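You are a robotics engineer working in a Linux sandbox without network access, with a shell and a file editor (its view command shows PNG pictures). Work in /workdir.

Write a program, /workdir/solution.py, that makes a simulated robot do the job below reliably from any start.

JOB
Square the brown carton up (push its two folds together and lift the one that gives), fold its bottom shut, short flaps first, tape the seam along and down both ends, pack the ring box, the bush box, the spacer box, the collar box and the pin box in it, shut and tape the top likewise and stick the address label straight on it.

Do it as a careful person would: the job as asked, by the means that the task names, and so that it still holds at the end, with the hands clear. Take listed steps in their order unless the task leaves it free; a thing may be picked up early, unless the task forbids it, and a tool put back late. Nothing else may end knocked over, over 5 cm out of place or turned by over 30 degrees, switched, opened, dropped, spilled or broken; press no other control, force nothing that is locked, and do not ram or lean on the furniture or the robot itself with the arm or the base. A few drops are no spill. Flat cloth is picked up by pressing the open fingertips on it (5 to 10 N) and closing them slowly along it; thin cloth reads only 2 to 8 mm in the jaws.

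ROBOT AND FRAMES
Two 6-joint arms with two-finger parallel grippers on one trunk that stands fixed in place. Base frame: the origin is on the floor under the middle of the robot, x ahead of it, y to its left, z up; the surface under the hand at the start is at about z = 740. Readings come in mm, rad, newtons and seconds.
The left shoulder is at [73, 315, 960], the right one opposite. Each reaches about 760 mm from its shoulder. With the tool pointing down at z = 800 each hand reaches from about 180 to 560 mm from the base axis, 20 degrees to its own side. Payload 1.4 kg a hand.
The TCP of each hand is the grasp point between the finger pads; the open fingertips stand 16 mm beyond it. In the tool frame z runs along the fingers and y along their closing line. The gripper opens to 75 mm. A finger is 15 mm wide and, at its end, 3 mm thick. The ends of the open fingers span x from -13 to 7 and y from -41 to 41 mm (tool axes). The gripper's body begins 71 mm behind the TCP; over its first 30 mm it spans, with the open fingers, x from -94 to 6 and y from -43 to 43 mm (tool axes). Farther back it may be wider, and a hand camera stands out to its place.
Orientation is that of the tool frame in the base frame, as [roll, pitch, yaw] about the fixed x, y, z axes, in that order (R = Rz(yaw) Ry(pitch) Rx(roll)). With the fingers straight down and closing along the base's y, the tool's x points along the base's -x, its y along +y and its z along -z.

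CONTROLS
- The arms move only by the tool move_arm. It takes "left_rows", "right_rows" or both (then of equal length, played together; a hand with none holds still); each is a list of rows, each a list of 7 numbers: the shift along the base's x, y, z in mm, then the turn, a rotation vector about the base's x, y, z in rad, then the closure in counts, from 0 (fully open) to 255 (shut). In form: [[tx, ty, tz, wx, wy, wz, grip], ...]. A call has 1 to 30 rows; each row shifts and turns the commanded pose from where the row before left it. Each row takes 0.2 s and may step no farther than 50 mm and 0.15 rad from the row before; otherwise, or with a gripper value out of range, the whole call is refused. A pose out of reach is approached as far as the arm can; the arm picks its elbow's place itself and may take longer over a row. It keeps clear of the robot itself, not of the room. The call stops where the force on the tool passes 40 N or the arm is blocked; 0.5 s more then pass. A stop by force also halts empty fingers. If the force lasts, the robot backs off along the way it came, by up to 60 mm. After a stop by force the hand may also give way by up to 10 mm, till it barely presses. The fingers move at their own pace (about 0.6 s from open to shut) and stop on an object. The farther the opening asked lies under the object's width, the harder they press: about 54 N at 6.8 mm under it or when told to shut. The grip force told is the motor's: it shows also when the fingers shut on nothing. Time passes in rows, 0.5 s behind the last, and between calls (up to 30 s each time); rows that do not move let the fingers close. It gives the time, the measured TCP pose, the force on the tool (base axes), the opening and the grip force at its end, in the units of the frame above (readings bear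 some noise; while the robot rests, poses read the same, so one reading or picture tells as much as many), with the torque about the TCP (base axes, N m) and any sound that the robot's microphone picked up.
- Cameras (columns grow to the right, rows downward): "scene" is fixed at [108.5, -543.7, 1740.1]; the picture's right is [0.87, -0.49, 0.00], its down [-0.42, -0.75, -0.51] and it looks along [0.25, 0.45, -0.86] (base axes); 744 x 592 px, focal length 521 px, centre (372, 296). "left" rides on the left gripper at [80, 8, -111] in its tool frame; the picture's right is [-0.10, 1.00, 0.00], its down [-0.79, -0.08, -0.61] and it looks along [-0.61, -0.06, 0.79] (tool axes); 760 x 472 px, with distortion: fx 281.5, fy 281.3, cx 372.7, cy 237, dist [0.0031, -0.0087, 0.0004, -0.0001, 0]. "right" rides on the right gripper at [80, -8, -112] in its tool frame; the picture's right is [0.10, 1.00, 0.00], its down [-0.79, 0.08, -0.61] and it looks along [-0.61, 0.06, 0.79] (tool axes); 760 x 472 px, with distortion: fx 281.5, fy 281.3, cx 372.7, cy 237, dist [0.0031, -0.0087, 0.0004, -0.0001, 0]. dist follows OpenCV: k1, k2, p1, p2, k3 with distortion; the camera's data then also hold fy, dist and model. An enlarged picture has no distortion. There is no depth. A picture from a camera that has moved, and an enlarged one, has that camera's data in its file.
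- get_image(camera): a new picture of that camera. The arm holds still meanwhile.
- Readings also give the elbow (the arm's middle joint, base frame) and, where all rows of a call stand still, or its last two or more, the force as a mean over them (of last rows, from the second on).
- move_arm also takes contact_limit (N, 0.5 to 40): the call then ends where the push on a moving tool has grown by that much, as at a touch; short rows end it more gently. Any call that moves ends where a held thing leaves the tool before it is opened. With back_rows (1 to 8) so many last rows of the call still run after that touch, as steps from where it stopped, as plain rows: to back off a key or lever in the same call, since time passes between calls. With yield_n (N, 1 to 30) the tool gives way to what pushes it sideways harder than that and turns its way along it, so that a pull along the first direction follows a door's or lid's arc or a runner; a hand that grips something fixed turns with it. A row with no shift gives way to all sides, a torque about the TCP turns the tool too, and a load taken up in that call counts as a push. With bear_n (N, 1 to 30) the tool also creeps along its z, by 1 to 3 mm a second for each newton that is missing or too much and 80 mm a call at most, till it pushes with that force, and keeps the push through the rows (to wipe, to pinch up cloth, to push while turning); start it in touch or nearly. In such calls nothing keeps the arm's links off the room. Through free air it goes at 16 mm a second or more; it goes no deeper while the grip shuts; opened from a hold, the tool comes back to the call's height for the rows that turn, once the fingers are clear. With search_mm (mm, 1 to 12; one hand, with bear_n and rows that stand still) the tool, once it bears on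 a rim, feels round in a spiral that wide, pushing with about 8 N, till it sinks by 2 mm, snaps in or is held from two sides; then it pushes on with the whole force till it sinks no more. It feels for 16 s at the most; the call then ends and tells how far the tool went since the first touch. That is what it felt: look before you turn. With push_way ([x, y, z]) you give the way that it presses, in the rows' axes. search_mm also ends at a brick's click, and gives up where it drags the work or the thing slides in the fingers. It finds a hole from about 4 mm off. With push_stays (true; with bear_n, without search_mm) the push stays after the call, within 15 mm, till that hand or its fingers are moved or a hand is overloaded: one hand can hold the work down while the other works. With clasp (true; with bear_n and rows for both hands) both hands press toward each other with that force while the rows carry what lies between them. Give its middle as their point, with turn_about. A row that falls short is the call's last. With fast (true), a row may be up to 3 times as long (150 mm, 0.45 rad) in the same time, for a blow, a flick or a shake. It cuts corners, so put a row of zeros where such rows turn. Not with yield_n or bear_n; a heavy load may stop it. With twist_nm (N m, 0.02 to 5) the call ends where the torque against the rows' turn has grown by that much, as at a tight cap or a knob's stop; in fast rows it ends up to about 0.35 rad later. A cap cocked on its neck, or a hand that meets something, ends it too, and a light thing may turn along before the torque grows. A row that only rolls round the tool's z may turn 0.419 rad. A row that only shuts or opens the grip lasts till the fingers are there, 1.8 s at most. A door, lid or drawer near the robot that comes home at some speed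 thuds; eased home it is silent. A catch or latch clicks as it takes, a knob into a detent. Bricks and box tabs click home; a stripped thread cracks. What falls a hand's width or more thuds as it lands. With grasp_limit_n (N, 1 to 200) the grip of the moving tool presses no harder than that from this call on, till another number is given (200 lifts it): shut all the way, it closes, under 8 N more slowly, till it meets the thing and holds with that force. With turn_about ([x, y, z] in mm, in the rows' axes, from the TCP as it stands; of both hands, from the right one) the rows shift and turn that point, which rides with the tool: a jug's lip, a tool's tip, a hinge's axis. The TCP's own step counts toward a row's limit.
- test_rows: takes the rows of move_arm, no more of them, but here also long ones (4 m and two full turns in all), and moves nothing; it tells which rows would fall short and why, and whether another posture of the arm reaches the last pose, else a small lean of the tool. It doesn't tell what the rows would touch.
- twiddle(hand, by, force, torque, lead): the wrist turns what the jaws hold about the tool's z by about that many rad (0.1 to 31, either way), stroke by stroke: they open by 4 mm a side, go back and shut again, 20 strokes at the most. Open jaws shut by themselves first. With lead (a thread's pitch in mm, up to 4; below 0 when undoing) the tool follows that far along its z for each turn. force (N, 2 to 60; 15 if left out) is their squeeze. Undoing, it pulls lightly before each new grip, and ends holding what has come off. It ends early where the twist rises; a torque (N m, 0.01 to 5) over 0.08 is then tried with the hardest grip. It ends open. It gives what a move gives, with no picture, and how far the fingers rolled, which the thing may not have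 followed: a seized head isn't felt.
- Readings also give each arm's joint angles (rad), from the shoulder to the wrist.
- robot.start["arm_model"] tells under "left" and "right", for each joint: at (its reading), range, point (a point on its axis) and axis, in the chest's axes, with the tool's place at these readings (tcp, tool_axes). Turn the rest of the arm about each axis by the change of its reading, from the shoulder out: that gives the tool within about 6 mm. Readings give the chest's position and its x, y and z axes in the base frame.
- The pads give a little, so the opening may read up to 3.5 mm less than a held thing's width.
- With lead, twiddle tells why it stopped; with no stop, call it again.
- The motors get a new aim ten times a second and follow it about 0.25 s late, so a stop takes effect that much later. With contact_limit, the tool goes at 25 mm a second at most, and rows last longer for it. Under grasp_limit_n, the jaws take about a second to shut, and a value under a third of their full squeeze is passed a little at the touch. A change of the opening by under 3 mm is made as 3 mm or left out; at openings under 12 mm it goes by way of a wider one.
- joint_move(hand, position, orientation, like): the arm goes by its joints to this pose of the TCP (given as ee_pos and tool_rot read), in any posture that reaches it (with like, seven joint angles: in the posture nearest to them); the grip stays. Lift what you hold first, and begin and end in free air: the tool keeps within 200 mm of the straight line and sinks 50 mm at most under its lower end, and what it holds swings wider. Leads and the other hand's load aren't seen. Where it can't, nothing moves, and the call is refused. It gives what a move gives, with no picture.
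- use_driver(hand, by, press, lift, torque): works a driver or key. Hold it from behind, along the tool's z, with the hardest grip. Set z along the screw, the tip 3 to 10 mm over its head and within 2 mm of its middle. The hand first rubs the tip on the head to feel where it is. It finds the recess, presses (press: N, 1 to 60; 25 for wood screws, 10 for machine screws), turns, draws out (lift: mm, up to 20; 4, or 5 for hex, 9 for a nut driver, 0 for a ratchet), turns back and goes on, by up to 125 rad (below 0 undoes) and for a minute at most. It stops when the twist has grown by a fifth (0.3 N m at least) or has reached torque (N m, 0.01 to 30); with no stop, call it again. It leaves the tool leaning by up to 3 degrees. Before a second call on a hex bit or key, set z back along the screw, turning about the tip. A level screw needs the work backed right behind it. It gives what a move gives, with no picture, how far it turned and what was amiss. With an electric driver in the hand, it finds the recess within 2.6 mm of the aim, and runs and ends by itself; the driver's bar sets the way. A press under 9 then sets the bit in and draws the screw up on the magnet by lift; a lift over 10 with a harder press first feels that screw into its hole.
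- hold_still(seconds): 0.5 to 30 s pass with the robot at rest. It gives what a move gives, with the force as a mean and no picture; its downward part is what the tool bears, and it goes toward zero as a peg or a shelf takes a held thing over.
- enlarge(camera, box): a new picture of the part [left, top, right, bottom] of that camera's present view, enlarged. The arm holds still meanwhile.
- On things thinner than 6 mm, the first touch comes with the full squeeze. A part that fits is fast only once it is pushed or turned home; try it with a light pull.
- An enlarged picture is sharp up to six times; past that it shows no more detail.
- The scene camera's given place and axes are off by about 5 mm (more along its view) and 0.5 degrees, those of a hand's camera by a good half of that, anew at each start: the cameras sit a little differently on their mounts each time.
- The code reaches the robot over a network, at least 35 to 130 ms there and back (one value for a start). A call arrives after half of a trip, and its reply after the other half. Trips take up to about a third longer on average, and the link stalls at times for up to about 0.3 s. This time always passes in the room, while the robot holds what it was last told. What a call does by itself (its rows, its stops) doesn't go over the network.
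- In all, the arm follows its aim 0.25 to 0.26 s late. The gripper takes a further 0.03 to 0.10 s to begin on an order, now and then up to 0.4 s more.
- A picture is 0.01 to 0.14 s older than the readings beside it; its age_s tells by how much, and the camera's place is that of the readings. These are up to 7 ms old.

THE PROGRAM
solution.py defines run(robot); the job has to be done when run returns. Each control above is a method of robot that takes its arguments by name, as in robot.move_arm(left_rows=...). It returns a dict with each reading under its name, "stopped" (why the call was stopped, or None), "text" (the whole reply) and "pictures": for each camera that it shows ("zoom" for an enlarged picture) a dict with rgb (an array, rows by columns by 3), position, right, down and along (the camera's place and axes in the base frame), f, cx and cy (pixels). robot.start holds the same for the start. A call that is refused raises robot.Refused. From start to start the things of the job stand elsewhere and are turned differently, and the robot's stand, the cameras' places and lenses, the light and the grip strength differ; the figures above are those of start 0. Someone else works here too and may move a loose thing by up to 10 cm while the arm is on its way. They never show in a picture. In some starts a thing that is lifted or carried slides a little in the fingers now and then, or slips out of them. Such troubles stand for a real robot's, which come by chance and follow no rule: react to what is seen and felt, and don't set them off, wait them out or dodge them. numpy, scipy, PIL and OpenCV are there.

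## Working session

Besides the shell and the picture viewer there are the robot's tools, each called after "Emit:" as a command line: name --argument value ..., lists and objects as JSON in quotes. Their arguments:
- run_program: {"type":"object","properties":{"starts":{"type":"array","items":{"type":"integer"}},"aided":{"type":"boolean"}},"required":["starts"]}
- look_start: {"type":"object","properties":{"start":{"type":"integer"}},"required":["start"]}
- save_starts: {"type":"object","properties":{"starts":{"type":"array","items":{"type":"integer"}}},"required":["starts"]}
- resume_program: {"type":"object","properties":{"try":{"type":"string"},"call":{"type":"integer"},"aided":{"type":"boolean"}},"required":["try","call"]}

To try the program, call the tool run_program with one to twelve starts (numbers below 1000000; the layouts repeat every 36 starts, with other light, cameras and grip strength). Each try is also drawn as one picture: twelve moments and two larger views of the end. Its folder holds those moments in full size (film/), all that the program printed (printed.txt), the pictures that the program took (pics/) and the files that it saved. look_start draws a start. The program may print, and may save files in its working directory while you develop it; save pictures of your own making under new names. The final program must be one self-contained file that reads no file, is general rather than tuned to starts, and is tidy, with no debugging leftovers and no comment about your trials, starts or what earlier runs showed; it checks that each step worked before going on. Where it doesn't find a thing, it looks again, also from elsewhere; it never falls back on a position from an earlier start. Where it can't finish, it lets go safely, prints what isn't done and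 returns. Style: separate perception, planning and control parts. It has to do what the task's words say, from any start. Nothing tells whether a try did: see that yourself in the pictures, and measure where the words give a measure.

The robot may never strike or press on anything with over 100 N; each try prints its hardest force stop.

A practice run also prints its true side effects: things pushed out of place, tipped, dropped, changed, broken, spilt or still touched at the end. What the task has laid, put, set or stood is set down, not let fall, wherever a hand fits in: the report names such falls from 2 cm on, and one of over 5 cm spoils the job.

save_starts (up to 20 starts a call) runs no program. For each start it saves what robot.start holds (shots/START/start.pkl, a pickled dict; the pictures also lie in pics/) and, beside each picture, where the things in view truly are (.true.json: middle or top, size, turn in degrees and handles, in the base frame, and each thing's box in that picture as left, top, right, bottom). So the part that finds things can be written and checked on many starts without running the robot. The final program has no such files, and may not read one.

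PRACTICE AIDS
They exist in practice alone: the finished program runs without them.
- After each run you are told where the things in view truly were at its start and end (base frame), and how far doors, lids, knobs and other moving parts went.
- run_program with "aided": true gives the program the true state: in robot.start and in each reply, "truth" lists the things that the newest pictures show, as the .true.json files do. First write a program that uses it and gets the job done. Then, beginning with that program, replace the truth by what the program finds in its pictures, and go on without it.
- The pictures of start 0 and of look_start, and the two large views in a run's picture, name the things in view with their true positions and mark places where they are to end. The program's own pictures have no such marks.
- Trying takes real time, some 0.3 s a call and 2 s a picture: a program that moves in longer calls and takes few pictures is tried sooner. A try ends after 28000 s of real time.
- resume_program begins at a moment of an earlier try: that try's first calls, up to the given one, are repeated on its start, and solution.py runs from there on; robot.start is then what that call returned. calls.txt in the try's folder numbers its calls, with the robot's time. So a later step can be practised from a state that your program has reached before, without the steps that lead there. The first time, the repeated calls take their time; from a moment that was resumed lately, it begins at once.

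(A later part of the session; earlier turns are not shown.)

```bash
cd /workdir && wc -l src/*.py && cat src/70_job.py
```

```text
   205 src/10_geom.py
   253 src/15_shapes.py
   182 src/20_views.py
   214 src/22_fitting.py
   175 src/24_things.py
   136 src/26_carton.py
    30 src/28_world.py
   143 src/30_plan.py
   282 src/32_carton_plan.py
   228 src/34_table_plan.py
   259 src/40_ctrl.py
   119 src/50_moves.py
   179 src/55_eyes.py
   430 src/60_skills.py
   340 src/70_job.py
  3175 total


# =============================================================================
# The job, step by step
# =============================================================================

ATTEMPTS = 4
BOX_WEIGHT = 2.5


class Job:
    """Each step first looks how things stand, so that it can be begun anew after trouble."""

    def __init__(self, robot):
        self.rig, self.world = Rig(robot), World()
        self.mover = Mover(self.rig, self.world)
        self.eyes, self.porter = Eyes(self.mover), Porter(self.mover)
        self.layout = self.gun_home = None
        self.in_hand = {}       # by hand: the name of the thing, its grasp and where it was taken from

    def steps(self):
        return [('look over the table', self.look_over),
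                ('make room', self.make_room),
                ('square the carton up', self.square_up),
                ('fold the bottom shut', self.fold_bottom),
                ('tape the bottom', lambda: self.tape(self.fold_bottom, self.layout.bottom, EMPTY_PROP)),
                ('turn the carton over', self.turn_over),
                *[('pack the ' + name, lambda name=name: self.pack(name)) for name in SLOTS],
                ('fold the top shut', self.fold_top),
                ('tape the top', lambda: self.tape(self.fold_top, self.layout.top, FULL_PROP)),
                ('stick the label on', self.stick_label)]

    def closing_steps(self):
        """What is done at the end even if the job could not be finished."""
        return [('put the tape gun back', self.put_gun_back)] * bool(self.layout) + [('take the hands clear', self.finish)]

    def attempt(self, name, step):
        """Whether the step could be done."""
        for count in range(ATTEMPTS):
            try:
                if count:
                    self.recover()
                step()
                return True
            except (Trouble, self.rig.robot.Refused) as trouble:
                print('%s: %s' % (name, trouble))
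        return False

    def recover(self):
        """Get the hands free after trouble: find what has slipped from them and set down what has not."""
        self.eyes.sure = False
        self.mover.recover()
        for hand, (name, grasp, source) in list(self.in_hand.items()):
            arm = self.rig[hand]
            if not self.porter.holds(grasp) or not arm.carried:
                self.porter.release(hand, grasp.gap)
                self.laid(hand, flat_pose(*(arm.aim @ grasp.held.inverse()).p[:2], source.yaw, source.p[2]))
                self.eyes.locate_gun() if name == 'gun' else self.find_stray(name)
            elif name != 'gun':
                self.put(hand, source)

    # ------------------------------------------------------------------------- boxes and gun

    def laid(self, hand, pose):
        """Note that the thing from the hand now lies at pose."""
        name = self.in_hand.pop(hand)[0]
        if name == 'gun':
            self.world.gun = pose
        else:
            self.world.boxes[name] = Block(pose, vec(*BOXES[name][1]) / 2)

    def find_stray(self, name):
        """Find a box that has gone astray, on the table or in the carton."""
        world = self.world
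        try:
            self.eyes.locate_box(name)
            if np.all(np.abs(world.carton.pose.local(world.boxes[name].pose.p)) < vec(WIDTH, LENGTH, DEPTH) / 2):
                world.remove(name)
        except Trouble:
            if not shows_in(self.eyes.watch_spot(world.carton.rim.p), world.carton, name):
                raise
            world.remove(name)

    def put(self, hand, pose):
        self.porter.put(self.in_hand[hand][1], pose)
        self.laid(hand, pose)

    def pick(self, name, grasp, pose, solids, weight, middle):
        try:
            self.porter.pick(grasp, pose, solids, weight, middle)
        finally:
            if self.rig[grasp.hand].carried:
                self.in_hand[grasp.hand] = (name, grasp, pose)
                self.world.remove(name)

    def fetch_box(self, name, plan):
        """Pick up a box as plan(box) says: a grasp and what is to follow. Gives the latter."""
        world = self.world
        for _ in range(4):
            box = world.boxes[name]
            grasp, sequel = plan(box)
            self.porter.hover(grasp, box.pose)
            self.eyes.locate_box(name, self.eyes.look(grasp.hand))
            distance, angle = box.pose.gap(world.boxes[name].pose)
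            if distance < 8 and angle < 10:
                box = world.boxes[name]
                self.pick(name, grasp, box.pose, [box], BOX_WEIGHT, box.pose.p)
                return sequel
        raise Trouble('the %s does not stay where it is' % name)

    def fetch_gun(self, hold):
        world, grasp = self.world, gun_grasp(hold)
        if 'right' in self.in_hand:
            if self.in_hand['right'][1].hold is hold:
                return
            self.put('right', self.layout.gun_rest)
        for _ in range(4):
            gun = world.gun
            if margin('right', [(gun @ hold).backed(height) for height in (0, HOVER)]) < 2:
                if hold is CARRY_GRASP:
                    raise Trouble('the tape gun is out of reach')
                self.move_gun(self.layout.gun_rest)
                continue
            self.porter.hover(grasp, gun)
            self.eyes.locate_gun()
            if gun.gap(world.gun)[0] < 15:
                gun = world.gun
                return self.pick('gun', grasp, gun, gun_solids(gun) + drooped_head(gun @ hold, gun), GUN_WEIGHT, gun.at(GUN_MIDDLE))
        raise Trouble('the tape gun does not stay where it is')

    def move_gun(self, goal):
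        self.fetch_gun(CARRY_GRASP)
        self.put('right', goal)

    def park(self, name):
        def plan(box):
            solids = self.world.solids(name)
            grasp, room = best_grasp(box, solids)
            if room < -8:
                raise Trouble('there is no way to grasp the ' + name)
            return grasp, (grasp.hand, best_parking(box, grasp, self.world.table, solids, self.layout.busy))

        self.put(*self.fetch_box(name, plan))

    def clear_boxes(self):
        """Park the boxes that lie in the way or could not be packed from where they lie, the freest first."""
        world = self.world
        for _ in range(2 * len(BOXES)):
            names = [name for name in world.boxes if self.layout.misplaced(name, world)]
            if not names:
                break
            self.park(max(names, key=lambda name: best_grasp(world.boxes[name], world.solids(name))[1]))

    # ------------------------------------------------------------------------- the steps

    def look_over(self):
        self.eyes.survey()
        self.gun_home, self.layout = self.world.gun, Layout(self.world)

    def make_room(self):
        self.clear_boxes()
        if not self.world.gun or self.world.gun.gap(self.layout.gun_rest)[0] > 30:
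            self.move_gun(self.layout.gun_rest)

    def square_up(self):
        world, goal = self.world, flat_pose(*self.layout.squaring).shifted(0, -Squarer.PLAY / 2, 0)
        if world.carton.shear < -80:
            Squarer(self.mover).hover()
        for _ in range(8):
            self.eyes.locate_lying()
            self.clear_boxes()
            squarer, short = Squarer(self.mover), -world.carton.shear
            distance, angle = squarer.flat.gap(goal)
            if short < 3.5:
                return
            if short < 80:
                squarer.open(90 - short, min(7.0, 0.4 * short))
            elif distance < 14 and angle < 5:
                squarer.open(FLAT, 7.0)
            else:
                squarer.drag(drag_path(squarer.flat, goal, world.solids('carton')))
        raise Trouble('the carton does not stay square')

    def tumble(self, place):
        """Give the carton a quarter turn forward."""
        before = self.world.carton
        self.clear_boxes()
        self.mover.carry(tumble_path(before, place))
        self.eyes.locate_carton(self.world.carton, before, shear=3)
        if self.world.carton.pose.R[:, 2] @ before.pose.R[:, 2] > 0.7:
            raise Trouble('the carton did not turn')

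    def slide(self, place, within=16.0):
        """Bring the carton to a place unless it is there."""
        for _ in range(3):
            if norm((self.world.carton.place - place) * (1, 1, 3)) < within:
                break
            self.clear_boxes()
            self.mover.carry(slide_path(self.world.carton, place))
            self.eyes.locate_carton()

    def fold_bottom(self):
        world = self.world
        self.eyes.make_sure()
        if world.carton.pose.R[2, 2] < 0.7:
            self.tumble(self.layout.folding)
        for _ in range(5):
            self.slide(self.layout.folding, 35)
            angles, folder = world.carton.upper, Folder(self.mover)
            risen = [hand for hand in SIDE if angles[hand] < 80 and angles['near'] < 20]
            if risen:
                folder.crease_shorts(SIDE)
            elif not world.carton.half_shut:
                folder.crease_longs()
            else:
                return
            self.eyes.locate_flaps()
        raise Trouble('the flaps do not stay folded')

    def tape(self, fold, place, prop_force):
        """Tape the upper seam at the place; fold is the step that leaves its flaps half shut."""
        world = self.world
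        if 'right' in self.in_hand:
            self.put('right', self.layout.gun_rest)
        if self.eyes.sure or not self.eyes.taped():
            if not world.carton.half_shut:
                fold()
            self.slide(place)
            self.fetch_gun(TAPE_GRASP)
            Taper(self.eyes, prop_force).tape()
            self.put('right', self.layout.gun_rest)
            if not self.eyes.taped():
                raise Trouble('the tape is not whole')
        world.carton = world.carton.bent(**SHUT_FLAPS)

    def turn_over(self):
        world = self.world
        self.eyes.make_sure()
        if world.carton.upper['near'] > 60:
            if world.carton.pose.R[2, 2] > 0.7:
                self.tumble(self.layout.tipping)
            if world.carton.pose.R[2, 2] > -0.7:
                self.tumble(self.layout.packing)
            world.carton = world.carton.inverted()
        self.slide(self.layout.packing, 30)
        for _ in range(3):
            upright = [hand for hand in SIDE if world.carton.upper[hand] > -48]
            if not upright:
                return
            Folder(self.mover).spread(upright)
            self.eyes.locate_flaps()
        raise Trouble('the short flaps do not stay spread')

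    def pack(self, name):
        world = self.world
        self.eyes.make_sure()
        if name not in world.boxes:
            return
        self.mover.stand_aside(OTHER[hand_for(world.boxes[name].pose)])

        def plan(box):
            grasp, way = best_packing(name, box, world.carton, world.solids('carton', name))
            if not grasp:
                raise Trouble('the %s cannot be packed from where it lies' % name)
            return grasp, (grasp, way)

        if not best_packing(name, world.boxes[name], world.carton, world.solids('carton', name))[0]:
            self.park(name)
        grasp, way = self.fetch_box(name, plan)
        outward = np.sign(SLOTS[name][0])
        self.porter.pack(grasp, way, [world.carton.rim.R @ vec(outward * x, y, 0) for x, y in ((0, 0), (6, -6), (-4, -12))])
        _, _, source = self.in_hand.pop(grasp.hand)
        views = self.eyes.look(grasp.hand) + self.eyes.locate_flaps()
        if not shows_in(views, world.carton, name):
            world.boxes[name] = Block(source, vec(*BOXES[name][1]) / 2)
            self.find_stray(name)
            raise Trouble('the %s did not show in the carton' % name)

    def fold_top(self):
        world = self.world
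        self.eyes.make_sure()
        for _ in range(3):
            self.slide(self.layout.packing, 35)
            angles, folder = world.carton.upper, Folder(self.mover)
            if world.carton.half_shut:
                return
            folder.shut_over_goods() if max(angles['near'], angles['far']) < 20 else folder.crease_longs()
            self.eyes.locate_flaps()
        raise Trouble('the flaps do not stay folded')

    def take_label(self):
        self.mover.stand_aside('right')
        self.eyes.locate_label()
        Labeller(self.mover).peel()
        if self.eyes.label_left_behind():
            self.porter.release('left', 26)
            raise Trouble('the label stayed on its feeder')

    def stick_label(self):
        eyes, left = self.eyes, self.rig['left']
        if not eyes.sure and not left.carried and eyes.stuck_label():
            self.mover.stand_aside('left')
            Labeller(self.mover).press_down()
        else:
            eyes.make_sure()
            if not left.carried:
                self.take_label()
            labeller = Labeller(self.mover)
            labeller.bring()
            labeller.stick()
        label = eyes.stuck_label()
        if not label or abs(wrap(label.yaw - self.world.carton.seam.yaw, 180)) > 10:
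            raise Trouble('the label is not straight on the carton')

    def put_gun_back(self):
        world = self.world
        self.eyes.make_sure()
        self.slide(place_clear_of(world, self.gun_home), 10)
        self.mover.stand_aside('left')
        self.move_gun(self.gun_home)
        self.eyes.locate_gun()
        distance, angle = world.gun.gap(self.gun_home)
        if distance > 20 or angle > 12:
            raise Trouble('the tape gun is not in its place')

    def finish(self):
        """Set down what the hands hold and take them clear."""
        self.recover()
        if 'right' in self.in_hand:
            self.put('right', self.layout.gun_rest)
        self.mover.stand_aside(*SIDE)


def run(robot):
    job = Job(robot)
    steps = job.steps()
    while steps and job.attempt(*steps[0]):
        steps.pop(0)
    undone = [name for name, _ in steps] + [name for name, step in job.closing_steps() if not job.attempt(name, step)]
    print('Not done: ' + '; '.join(undone) if undone else 'All done.')
```

```bash
cd /workdir && cat src/34_table_plan.py && cat dev/dev.py
```

```text
# =============================================================================
# Planning: grasps, and where on the table everything happens
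# =============================================================================

Grasp = namedtuple('Grasp', 'hand hold held width gap')     # the tool in the thing's frame, before and after it shuts
HOVER, BERTH = 55.0, 10.0
SLOTS = {'ring box': (-29, 72, 0), 'bush box': (32, 72, 0), 'spacer box': (32, 72, 34),
         'collar box': (-29, 72, 40), 'pin box': (0, -13, 0)}        # across, along and height over the carton's floor


def hand_for(pose):
    return 'left' if pose.p[1] > -80 else 'right'


def box_grasps(box, tilted=False):
    """Ways (cost, grasp) to take a box from above."""
    options = []
    for turn, lean, roll, shift in product((0, 180, 90, 270), (0, 12, -12, 25, -25, 40, -40),
                                           (0, 12, -12, 22, -22) if tilted else (0,), (0, 12, -12)):
        length, width = 2 * box.half[[1, 0] if turn % 180 else [0, 1]]
        if width < 68:
            point = rot_z(turn) @ vec(shift, 0, box.half[2] - 3 - abs(lean) / 10)
            hold, held = (Pose(point, rot_z(turn) @ rot_x(angle) @ rot_y(lean) @ DOWN) for angle in (roll, 0))
            for play in {min(play, FULL_GAP - width) for play in (22, 14)}:
                cost = abs(lean) / 6 + abs(roll) / 2.5 + abs(shift) / 6 + (22 - play) / 2 + 8 * (width > length)
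                options.append((cost, Grasp(hand_for(box.pose), hold, held, width, width + play)))
    return options


def grasp_room(grasp, pose, solids):
    """The room that the hand has as it comes down on a thing at pose."""
    tool = pose @ grasp.hold
    line = [tool.backed(distance) for distance in (0, 25, HOVER)]
    spare = margin(grasp.hand, line + [tool.shifted(0, 0, 30)])
    if spare < 0:
        return 2.5 * spare - 20
    taken = sweep(on_tool=hand_points(grasp.gap), **{grasp.hand: line})
    return min(2.5 * spare, clearance(taken.points, solids), 4 * (taken.points[:, 2].min() - TABLE))


def in_slot(name, carton):
    half = vec(*BOXES[name][1]) / 2
    return Block(carton.rim @ Pose(vec(*SLOTS[name]) + (half[2] + 2 * CARD - DEPTH) * UP, rot_z(90)), half)


def packing_way(name, box, grasp, carton, turn):
    """The box's frames from beside the carton, over the spread short flap, to its slot."""
    across, along, height = SLOTS[name]
    side, top = SIDE[grasp.hand], height + 2 * box.half[2] - (DEPTH - 2 * CARD) + 2
    tops = ((0, side * 225, 98), (0, side * 150, 95), (0.3 * across, along, 58), (0.4 * across, along, max(18, top + 40)),
            (across, along, min(top + 45, max(-10, top + 20))), (across, along, top))
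    return [carton.rim @ Pose(vec(x, y, z - box.half[2]), rot_z(turn)) for x, y, z in tops]


def best_packing(name, box, carton, solids):
    """The grasp and the box's way into the carton, or twice None."""
    walls = carton.solids()
    other_row = [in_slot(other, carton) for other in takewhile(name.__ne__, SLOTS) if SLOTS[other][1] != SLOTS[name][1]]

    def room(choice):
        grasp, turn = choice
        line = [frame @ grasp.hold for frame in packing_way(name, box, grasp, carton, turn)]
        spare = margin(grasp.hand, line)
        if spare < 0:
            return 2.5 * spare - 20
        taken = sweep(on_tool=hand_points(grasp.width + 4), **{grasp.hand: line})
        return min(taken.room(solids + other_row), 3 * clearance(taken.points, walls) + 6, 1.5 * grasp_room(grasp, box.pose, solids + walls))

    options = [(cost, (grasp, turn)) for cost, grasp in box_grasps(box) for turn in (90, -90) if abs(grasp.hold.R[1, 1]) > 0.9]
    (grasp, turn), worth = best_of(options, room, 18)
    return (grasp, packing_way(name, box, grasp, carton, turn)) if worth > 0 else (None, None)


def best_grasp(box, solids):
    """The grasp of a box that has most room, and that room."""
    grasp, worth = best_of(box_grasps(box, True), lambda grasp: 2 * grasp_room(grasp, box.pose, solids), 24)
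    return grasp, worth / 2


def best_parking(box, grasp, table, solids, busy):
    """A frame for the grasped box on the table that is out of the way of the busy points."""
    grasp = grasp._replace(hold=grasp.held, gap=grasp.width + 12)
    side, height, options = SIDE[grasp.hand], TABLE + box.half[2], []
    for x, y in product(range(200, 600, 14), range(230, 680, 14)):
        middle = vec(x, side * y, height)
        if on_table(table, middle) > 35 and clearance(middle[None], solids) > 25 and np.linalg.norm(busy - middle, axis=1).min() > 35:
            cost = norm(middle - box.pose.p) / 200 + abs(math.hypot(x - 60, y - 300) - 330) / 50
            options += [(cost + abs(wrap(yaw - box.pose.yaw)) / 100, flat_pose(x, side * y, yaw, height)) for yaw in range(0, 360, 30)]

    def room(pose):
        there = box._replace(pose=pose)
        points = there.points()
        least = min(on_table(table, points).min() + 5, there.distance(busy).min() - BERTH, clearance(points, solids))
        if least < 0:
            return least - 20
        return min(least + 6, grasp_room(grasp, pose, solids), max(grasp_room(other, pose, solids) for other in upright_grasps(there)))

    pose, worth = best_of(options, room, 22) if options else (None, -1)
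    if worth < 0:
        raise Trouble('no free place for the box')
    return pose


def upright_grasps(box):
    return [grasp for cost, grasp in box_grasps(box) if cost < 0.6]


def gun_grasp(hold):
    return Grasp('right', hold, hold, 20.0, 50.0)


def drooped_head(tool, gun):
    """Where the gun's head would come to if it turned a little between the pads."""
    return gun_solids(tool @ Pose(np.zeros(3), rot_y(10 * np.sign(tool.R[:, 1] @ gun.R[:, 1]))) @ tool.inverse() @ gun)[2:3]


def gun_sweep(gun):
    return sweep(gun_solids(gun), hand_points(50), right=[(gun @ hold).backed(height) for hold in (TAPE_GRASP, CARRY_GRASP)
                                                           for height in (0, HOVER + 15)])


def best_gun_rest(world, busy):
    """Where the gun can lie out of the way such that the hand can take it either way."""
    fixtures, boxes = world.fixtures(), list(world.boxes.values())
    options = [(abs(x - 340) / 60 + abs(y + 380) / 80 + abs(yaw + 82) / 10, flat_pose(x, y, yaw, TABLE + GUN_HEIGHT))
               for x, y, yaw in product(range(230, 460, 20), range(-460, -290, 20), range(-110, -49, 10))]

    def room(gun):
        solids = gun_solids(gun)
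        least = min(on_table(world.table, gun.at(np.array([(60, 0, 0), GUN_ROLL, (150, -20, 0)]))).min() - 15, clearance(busy, solids))
        if least < 0:
            return least - 20
        taken = gun_sweep(gun)
        return min(least, taken.room(fixtures), 25) - 2 * (clearance(taken.points, boxes) < 20)

    gun, worth = best_of(options, room, 25)
    if worth < -5:
        raise Trouble('no free place for the tape gun')
    return gun


def best_place(world, wanted, spans, carton, *works):
    """The place (x, y, yaw) near the wanted one where the carton stands on the table and each work(place) has room."""
    fixtures = world.fixtures()

    def room(place):
        low = np.vstack([panel.corners for panel in carton.moved(place).solids()])
        least = on_table(world.table, place + 0.8 * (low[low[:, 2] < TABLE + 5] - place)).min()
        for work in works:
            least = min(least, work(place).room(fixtures)) if least > -10 else least
        return least

    return best_of([(norm(np.multiply(step, (1, 1, 4))) / 12, np.add(wanted, step)) for step in product(*spans)], room, 22)[0]


def place_clear_of(world, gun):
    """The nearest place for the carton that leaves room to lay the gun down."""
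    carton, solids = world.carton, world.solids('carton')
    needed = sweep(gun_solids(gun), hand_points(50), right=[(gun @ CARRY_GRASP).backed(height) for height in (0, HOVER)]).points

    def room(place):
        least = clearance(needed, carton.moved(place).solids())
        if least < 0 or norm(place - carton.place) < 1:
            return least
        return min(least, carry_sweep(carton, slide_path(carton, place), solids).room(solids))

    steps = product((-20, 0, 20), (0, 30, 50, 70, 90), (0, -10, -20))
    return best_of([(norm(step) / 12, carton.place + step) for step in steps], room, 18)[0]


def low_points(sweeps):
    """The sweeps' points near the table, thinned out."""
    points = np.vstack([step.points for step in sweeps])
    points = points[points[:, 2] < TABLE + 90]
    return points[np.unique(np.rint(points / 12), axis=0, return_index=True)[1]]


class Layout:
    """Where each step is done with the carton, and the space that the steps take."""

    def __init__(self, world):
        near = (range(-80, 61, 20), range(-75, 26, 25), (0,))
        turned = (range(-60, 61, 20), range(-50, 51, 25), range(-12, 7, 6))
        fixtures, flat, lying = world.fixtures(), flat_frame(world.carton), raised(ORIGIN, 90)
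        standing = lying.moved(lying.place, 90)
        closed = standing.bent(**SHUT_FLAPS)
        tipped = closed.moved(closed.place, 90)
        upright = tipped.moved(tipped.place, 90).inverted()
        full = upright.bent(**SHUT_FLAPS)
        taken = []

        def carried(carton, start, make_path):
            return lambda place: carry_sweep(carton.moved(start), make_path(carton.moved(start), place), fixtures)

        def choose(wanted, spans, carton, *works):
            place = best_place(world, wanted, spans, carton, *works)
            taken.extend(work(place) for work in works)
            return place

        def packing(place):
            return spreading_sweep(upright.moved(place)) | folding_sweep(upright.moved(place), -68)

        self.squaring = choose((410, 15, 0), near, lying, lambda place: squaring_sweep(flat_pose(*place)),
                               lambda place: sweep([flat_solids(frame)[0] for frame in drag_path(flat, flat_pose(*place), fixtures)[3:]]))
        self.folding = choose((400, 0, 0), near, standing, lambda place: folding_sweep(standing.moved(place)),
                              carried(lying, self.squaring, tumble_path))
        self.bottom = choose((425, -115, 48), turned, closed, lambda place: taping_sweep(closed.moved(place), EMPTY_PROP),
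                             carried(closed, self.folding, slide_path))
        self.tipping = choose((420, 0, 0), (near[0], near[1], (0, 12, 24)), tipped, carried(closed, self.bottom, tumble_path))
        self.packing = choose((390, 0, 0), near, upright, packing, carried(tipped, self.tipping, tumble_path))
        self.top = choose((440, -85, 36), turned, full, lambda place: taping_sweep(full.moved(place), FULL_PROP) | labelling_sweep(full.moved(place)),
                          carried(full, self.packing, slide_path))
        self.open_carton = upright.moved(self.packing).bent(left=-66, right=-66)
        taken.append(sweep([flat_solids(frame)[0] for frame in drag_path(flat, flat_pose(*self.squaring), fixtures)]))
        self.gun_rest = best_gun_rest(world, low_points(taken))
        self.busy = low_points(taken + [gun_sweep(self.gun_rest)])
        self.verdicts = {}

    def misplaced(self, name, world):
        """Whether a box lies in the way, or where it could not be packed from."""
        box = world.boxes[name]
        key = (name, *box.pose.p)
        if key not in self.verdicts:
            self.verdicts[key] = (box.distance(self.busy).min() < BERTH - 4
                                  or not best_packing(name, box, self.open_carton, world.fixtures())[0])
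        return self.verdicts[key]

# ---------------- dev only
import pickle, base64, os, sys, io, zlib, time, traceback
np.set_printoptions(precision=1, suppress=True, linewidth=200)
def plain(o):
    if isinstance(o,Pose): return ('POSE',o.p,o.R)
    if isinstance(o,(Block,Drum)): return [plain(v) for v in o]
    if isinstance(o,dict): return {k:plain(v) for k,v in o.items()}
    if isinstance(o,list): return [plain(v) for v in o]
    return o
def unplain(o):
    if isinstance(o,tuple) and len(o)==3 and isinstance(o[0],str) and o[0]=='POSE': return Pose(o[1],o[2])
    if isinstance(o,dict): return {k:unplain(v) for k,v in o.items()}
    if isinstance(o,list): return [unplain(v) for v in o]
    return o
_G=globals()
def dumps(o,known={}):
    ids={id(v):k for k,v in _G.items() if (isinstance(v,type) and getattr(v,'__module__',None)==Pose.__module__) or k in('TAPE_GRASP','CARRY_GRASP')}
    ids.update({id(v):k for k,v in known.items() if v is not None})
    class P(pickle.Pickler):
        def persistent_id(s,x): return ids.get(id(x))
        def reducer_override(s,x): return (Relief,(x.corner,x.cell,x.heights)) if isinstance(x,Relief) else NotImplemented
    f=io.BytesIO(); P(f,4).dump(o); return zlib.compress(f.getvalue())
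def loads(b,known={}):
    class U(pickle.Unpickler):
        def persistent_load(s,k): return known[k] if k in known else _G[k]
    return U(io.BytesIO(zlib.decompress(b))).load()
class D: n=0; t=0; T={}; calls=[]; views=[]; states={}; fits=[]; job=None; step=0; static=None; truths={}; fresh={}; trace=None
def note(*a):
    if D.trace is None: D.trace=open('trace.txt','w')
    print('%4d %5.0fs'%(D.n,D.t),*a,file=D.trace,flush=True)
def known():
    j=D.job; return dict(ROBOT=j.rig.robot,BUSY=j.layout and j.layout.busy,CLUTTER=j.world.clutter if j.layout else None)
def mark():
    j=D.job
    if j.layout and D.static is None: D.static=dumps(dict(BUSY=j.layout.busy,CLUTTER=j.world.clutter))
    D.states[D.n]=dumps((j,D.step,D.n,D.T),known())
def wrapm(cls,name,before=None,after=None):
    f=getattr(cls,name)
    def g(s,*a,**k):
        if before: before(s,*a,**k)
        r=f(s,*a,**k)
        if after: after(s,r,*a,**k)
        return r
    setattr(cls,name,g)
def brief(T):
    short=lambda k: ''.join(w[0] for w in k.split()[2:4])
    return ' '.join('%s=%.0f'%(short(k),t['now']) for k,t in sorted(T.items(),key=lambda a:a[0].split()[3:4]+a[0].split()[2:3]) if 'now' in t)
def gauge(p):
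    j=D.job; g=getattr(j,'gauge',None); return vec(*p) if g is None else g.at(vec(*p))
def install():
    def called(s,r,name,**a):
        if name=='test_rows': D.n+=TESTN; note('  test',r['text'][:200]); return
        D.n+=1; D.t=r.get('time_s',D.t); D.t0=getattr(D,'t0',None) or D.t
        if D.t-D.t0>CAP or D.troubles>MAXT: raise RuntimeError('dev cap')
        T={t['name']:t for t in r.get('truth') or []}
        if name in('get_image','enlarge'): D.T.update(T); D.truths[D.n]=T; D.fresh.update(T)
        elif name!='get_image': D.fresh={}
        D.calls.append((D.n,name,{k:v for k,v in r.items() if k not in('pictures','truth')},{h:(s[h].aim.p,s[h].pose.p) for h in SIDE}))
        for l in (r.get('text') or '').split('\n'):
            if 'out of reach' in l or l.startswith('heard'): note('  !',l[:160])
        if r.get('stopped'): note('  !! stopped',r['stopped'],*[(h,s[h].force,s[h].pose.p-s[h].aim.p) for h in SIDE])
    wrapm(Rig,'call',after=called)
    def looked(s,V,*hands):
        for i,v in enumerate(V): v.n=D.n-len(V)+i+1; D.views.append(v)
    wrapm(Rig,'look',after=looked)
    def moving(s,speed=0,turn=0,push=None,rest=0,**routes):
        for h,r in routes.items():
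            for p in ([r] if isinstance(r,Pose) else r):
                q,m=solve_arm(h,p)
                if m<0.5: note('  !! reach',h,p.p,q,round(m,1)); break
    wrapm(Rig,'move',before=moving)
    f=find_carton
    def fc(views,guesses,loose,hiders=()):
        t=time.process_time(); c,fit=f(views,guesses,loose,hiders); D.fits.append(([v.n for v in views],guesses,loose,hiders,c,fit)); T=D.fresh; e=''
        if 'brown carton' in T and 'brown carton back wall' in T: e='err %s'%(c.pose.p-gauge((vec(*T['brown carton']['centre'])+T['brown carton back wall']['centre'])/2))
        note('carton',c.place,'z %.0f up %.2f shear %.1f'%(c.pose.p[2],c.pose.R[2,2],c.shear),' '.join('%s=%.0f'%(k[0],c.upper[k]) for k in('left','right','near','far')),'fit %.2f'%fit,'moved',c.place-guesses[0].place,e,'|',brief(T),'%.1fs'%(time.process_time()-t)); return c,fit
    _G['find_carton']=fc
    def tell(name,pose,dyaw=0,off=(0,0,0),period=180):
        t=D.fresh.get(name); j=D.job
        note(name,pose.p,'%.0f'%pose.yaw,*(['err',pose.at(off)-gauge(t['centre']),'%.1f'%wrap(pose.yaw-t['yaw']-dyaw-getattr(j,'gauge',ORIGIN).yaw,period),'tilt',t.get('tilt')] if t else []))
        mark()
    wrapm(Eyes,'locate_box',after=lambda s,r,name,*a: tell(name,s.world.boxes[name].pose,0,period=90))
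    wrapm(Eyes,'locate_gun',after=lambda s,r: tell('red tape gun',s.world.gun,0,(93,17.5,0)))
    wrapm(Eyes,'locate_label',after=lambda s,r: tell('address label',s.world.label,90))
    wrapm(Eyes,'gun_hold',after=lambda s,r: note('hold',r.p,'%.1f'%deg(math.asin(r.R[0,2])),'true tilt',D.fresh.get('red tape gun',{}).get('tilt')))
    wrapm(Eyes,'locate_carton',after=lambda s,r,*a,**k: mark())
    def surveyed(s,r):
        W=s.world; P=[(b.pose.p,vec(*D.T[n]['centre'])) for n,b in W.boxes.items() if n in D.T]
        if P:
            P+=[(W.label.p,vec(*D.T['address label']['centre']))]; A,B=np.array(P)[:,0],np.array(P)[:,1]; a,b=A-A.mean(0),B-B.mean(0)
            R=rot_z(deg(math.atan2((b[:,0]*a[:,1]-b[:,1]*a[:,0]).sum(),(b[:,:2]*a[:,:2]).sum()))); D.job.gauge=Pose(A.mean(0)-R@B.mean(0),R); note('gauge',D.job.gauge.p,D.job.gauge.yaw,np.abs(D.job.gauge.at(B)-A).max())
        note('flat',flat_frame(W.carton).p,'%.1f'%flat_frame(W.carton).yaw,'gun',W.gun.p,W.gun.yaw,'label',W.label.p,{n:b.pose.p[:2] for n,b in W.boxes.items()})
    wrapm(Eyes,'survey',after=surveyed)
    wrapm(Job,'look_over',after=lambda s,r: note('layout',*[getattr(s.layout,k) for k in 'squaring folding bottom tipping packing top'.split()],s.layout.gun_rest.p,s.layout.gun_rest.yaw))
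    def arg(a): return '%s/%.0f'%(a.p,a.yaw) if isinstance(a,Pose) else '%s lean %.0f gap %.0f'%(a.hand,deg(math.acos(-a.hold.R[2,2])),a.gap) if isinstance(a,Grasp) else '' if isinstance(a,list) and a and not isinstance(a[0],str) else str(a)
    for cls,names in ((Porter,'pick put pack'),(Squarer,'drag take_hold crack overbend'),(Folder,'crease_shorts shut_long spread shut_over_goods'),(Taper,'hold_flaps first_end along_seam second_end'),(Labeller,'peel bring stick'),(Mover,'carry recover')):
        for n in names.split():
            if hasattr(cls,n): wrapm(cls,n,before=lambda s,*a,n=n,**k: note('>',n,*[arg(x) for x in a]))
    wrapm(Taper,'roll',after=lambda s,r,*a,**k: note('   roll',a[-1],k.get('push',''),s.roller))
    wrapm(Porter,'pick',after=lambda s,r,g,*a: note('   gap %.1f'%s.rig[g.hand].opening))
    wrapm(Squarer,'squeeze',after=lambda s,r,*a,**k: note('   squeeze',a[0][-1],a[1],*[s.flat.local(s.rig[h].pose.p)-s.flat.local(s.rig[h].aim.p) for h in SIDE]))
    ts=tape_share; _G['tape_share']=lambda t: (note('   tape share %.2f'%ts(t)),ts(t))[1]
    def recovering(s): note('TROUBLE',sys.exc_info()[1] or '')
    _G['print']=lambda *a,**k: (_print(*a,**k), 'file' in k or (note('PRINT',*a),setattr(D,'troubles',D.troubles+1)))
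_print=print
def save():
    V={v.n:(v.hand,v.read,v.bend,v.gap,v.pose,v.arms) for v in D.views}
    pickle.dump(dict(static=D.static,states=D.states,calls=D.calls,truths=D.truths,views=dumps(V),fits=dumps([(*f[:3],[],*f[4:]) for f in D.fits])),open('log.pkl','wb'))
def snap(cam='scene',X=None,rr=260):
    rig=D.job.rig
    if X is None: return rig.call('get_image',camera=cam)
    p=D.job.scene; d=np.array(X,float)-p['position']; z=d@p['along']; u=p['cx']+p['f']*(d@p['right'])/z; v=p['cy']+p['f']*(d@p['down'])/z; h=rr*p['f']/z; W,H=744,592
    rig.call('enlarge',camera='scene',box=[int(max(0,u-h*W/H)),int(max(0,v-h)),int(min(W,u+h*W/H)),int(min(H,v+h))])
TESTN=1; CAP=2100; MAXT=6; D.troubles=0
def extra(job): pass
def run(robot):
    install()
    if RESUME:
        static,state=pickle.loads(base64.b64decode(RESUME)); D.static=static; K=loads(static) if static else {}
        D.job,D.step,D.n,D.T=loads(state,dict(K,ROBOT=robot))
    else:
        D.job=Job(robot); D.job.scene={k:v for k,v in robot.start['pictures']['scene'].items() if k!='rgb'}
    job=D.job; steps=job.steps()+[('gun back',job.put_gun_back)]
    if RESUME: job.eyes.sure=False
    try:
        extra(job)
        while D.step<min(LAST+1,len(steps)):
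            note('==',D.step,steps[D.step][0]); mark()
            if not job.attempt(*steps[D.step]): print('FAILED',steps[D.step][0]); break
            D.step+=1
        else:
            mark()
            if D.step==len(steps): job.attempt('clear',job.finish); print('All done.')
    except Exception: print(traceback.format_exc()[-900:])
    save()
def state():
    T=D.fresh; c=D.job.world.carton; W=[(k.split()[2][0],c.pose.local(gauge(t['centre'])),t.get('tilt')) for k,t in T.items() if k.endswith(('left wall','right wall','back wall'))]
    note('      #',*['%s%s'%w[:2] for w in sorted(W,key=lambda w:w[0])],brief(T),*['%s %s'%(h[0].upper(),c.rim.local(D.job.rig[h].pose.at(TIP))) for h in SIDE])
def filming(cls,name,rows=4,rr=230,X=None):
    "take scene pictures all through that method"
    def on(s,*a,**k): D.film=(rows,rr,X)
    def off(s,r,*a,**k): D.film=None
    wrapm(cls,name,before=on,after=off)
D.film=None; _send=Rig.send
def send(s,commands,**o):
    if not D.film: return _send(s,commands,**o)
    rows,rr,X=D.film; n=len(next(iter(commands.values()))); heard=''
    for i in range(0,n,rows):
        ok=_send(s,{h:c[i:i+rows] for h,c in commands.items()},**o); heard+=s.heard; stopped=s.stopped
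        if n>1: snap(X=D.job.world.carton.pose.p+50*UP if X is None else X(),rr=rr); state()
        s.heard,s.stopped=heard,stopped
        if not ok: return False
    return True
Rig.send=send
```

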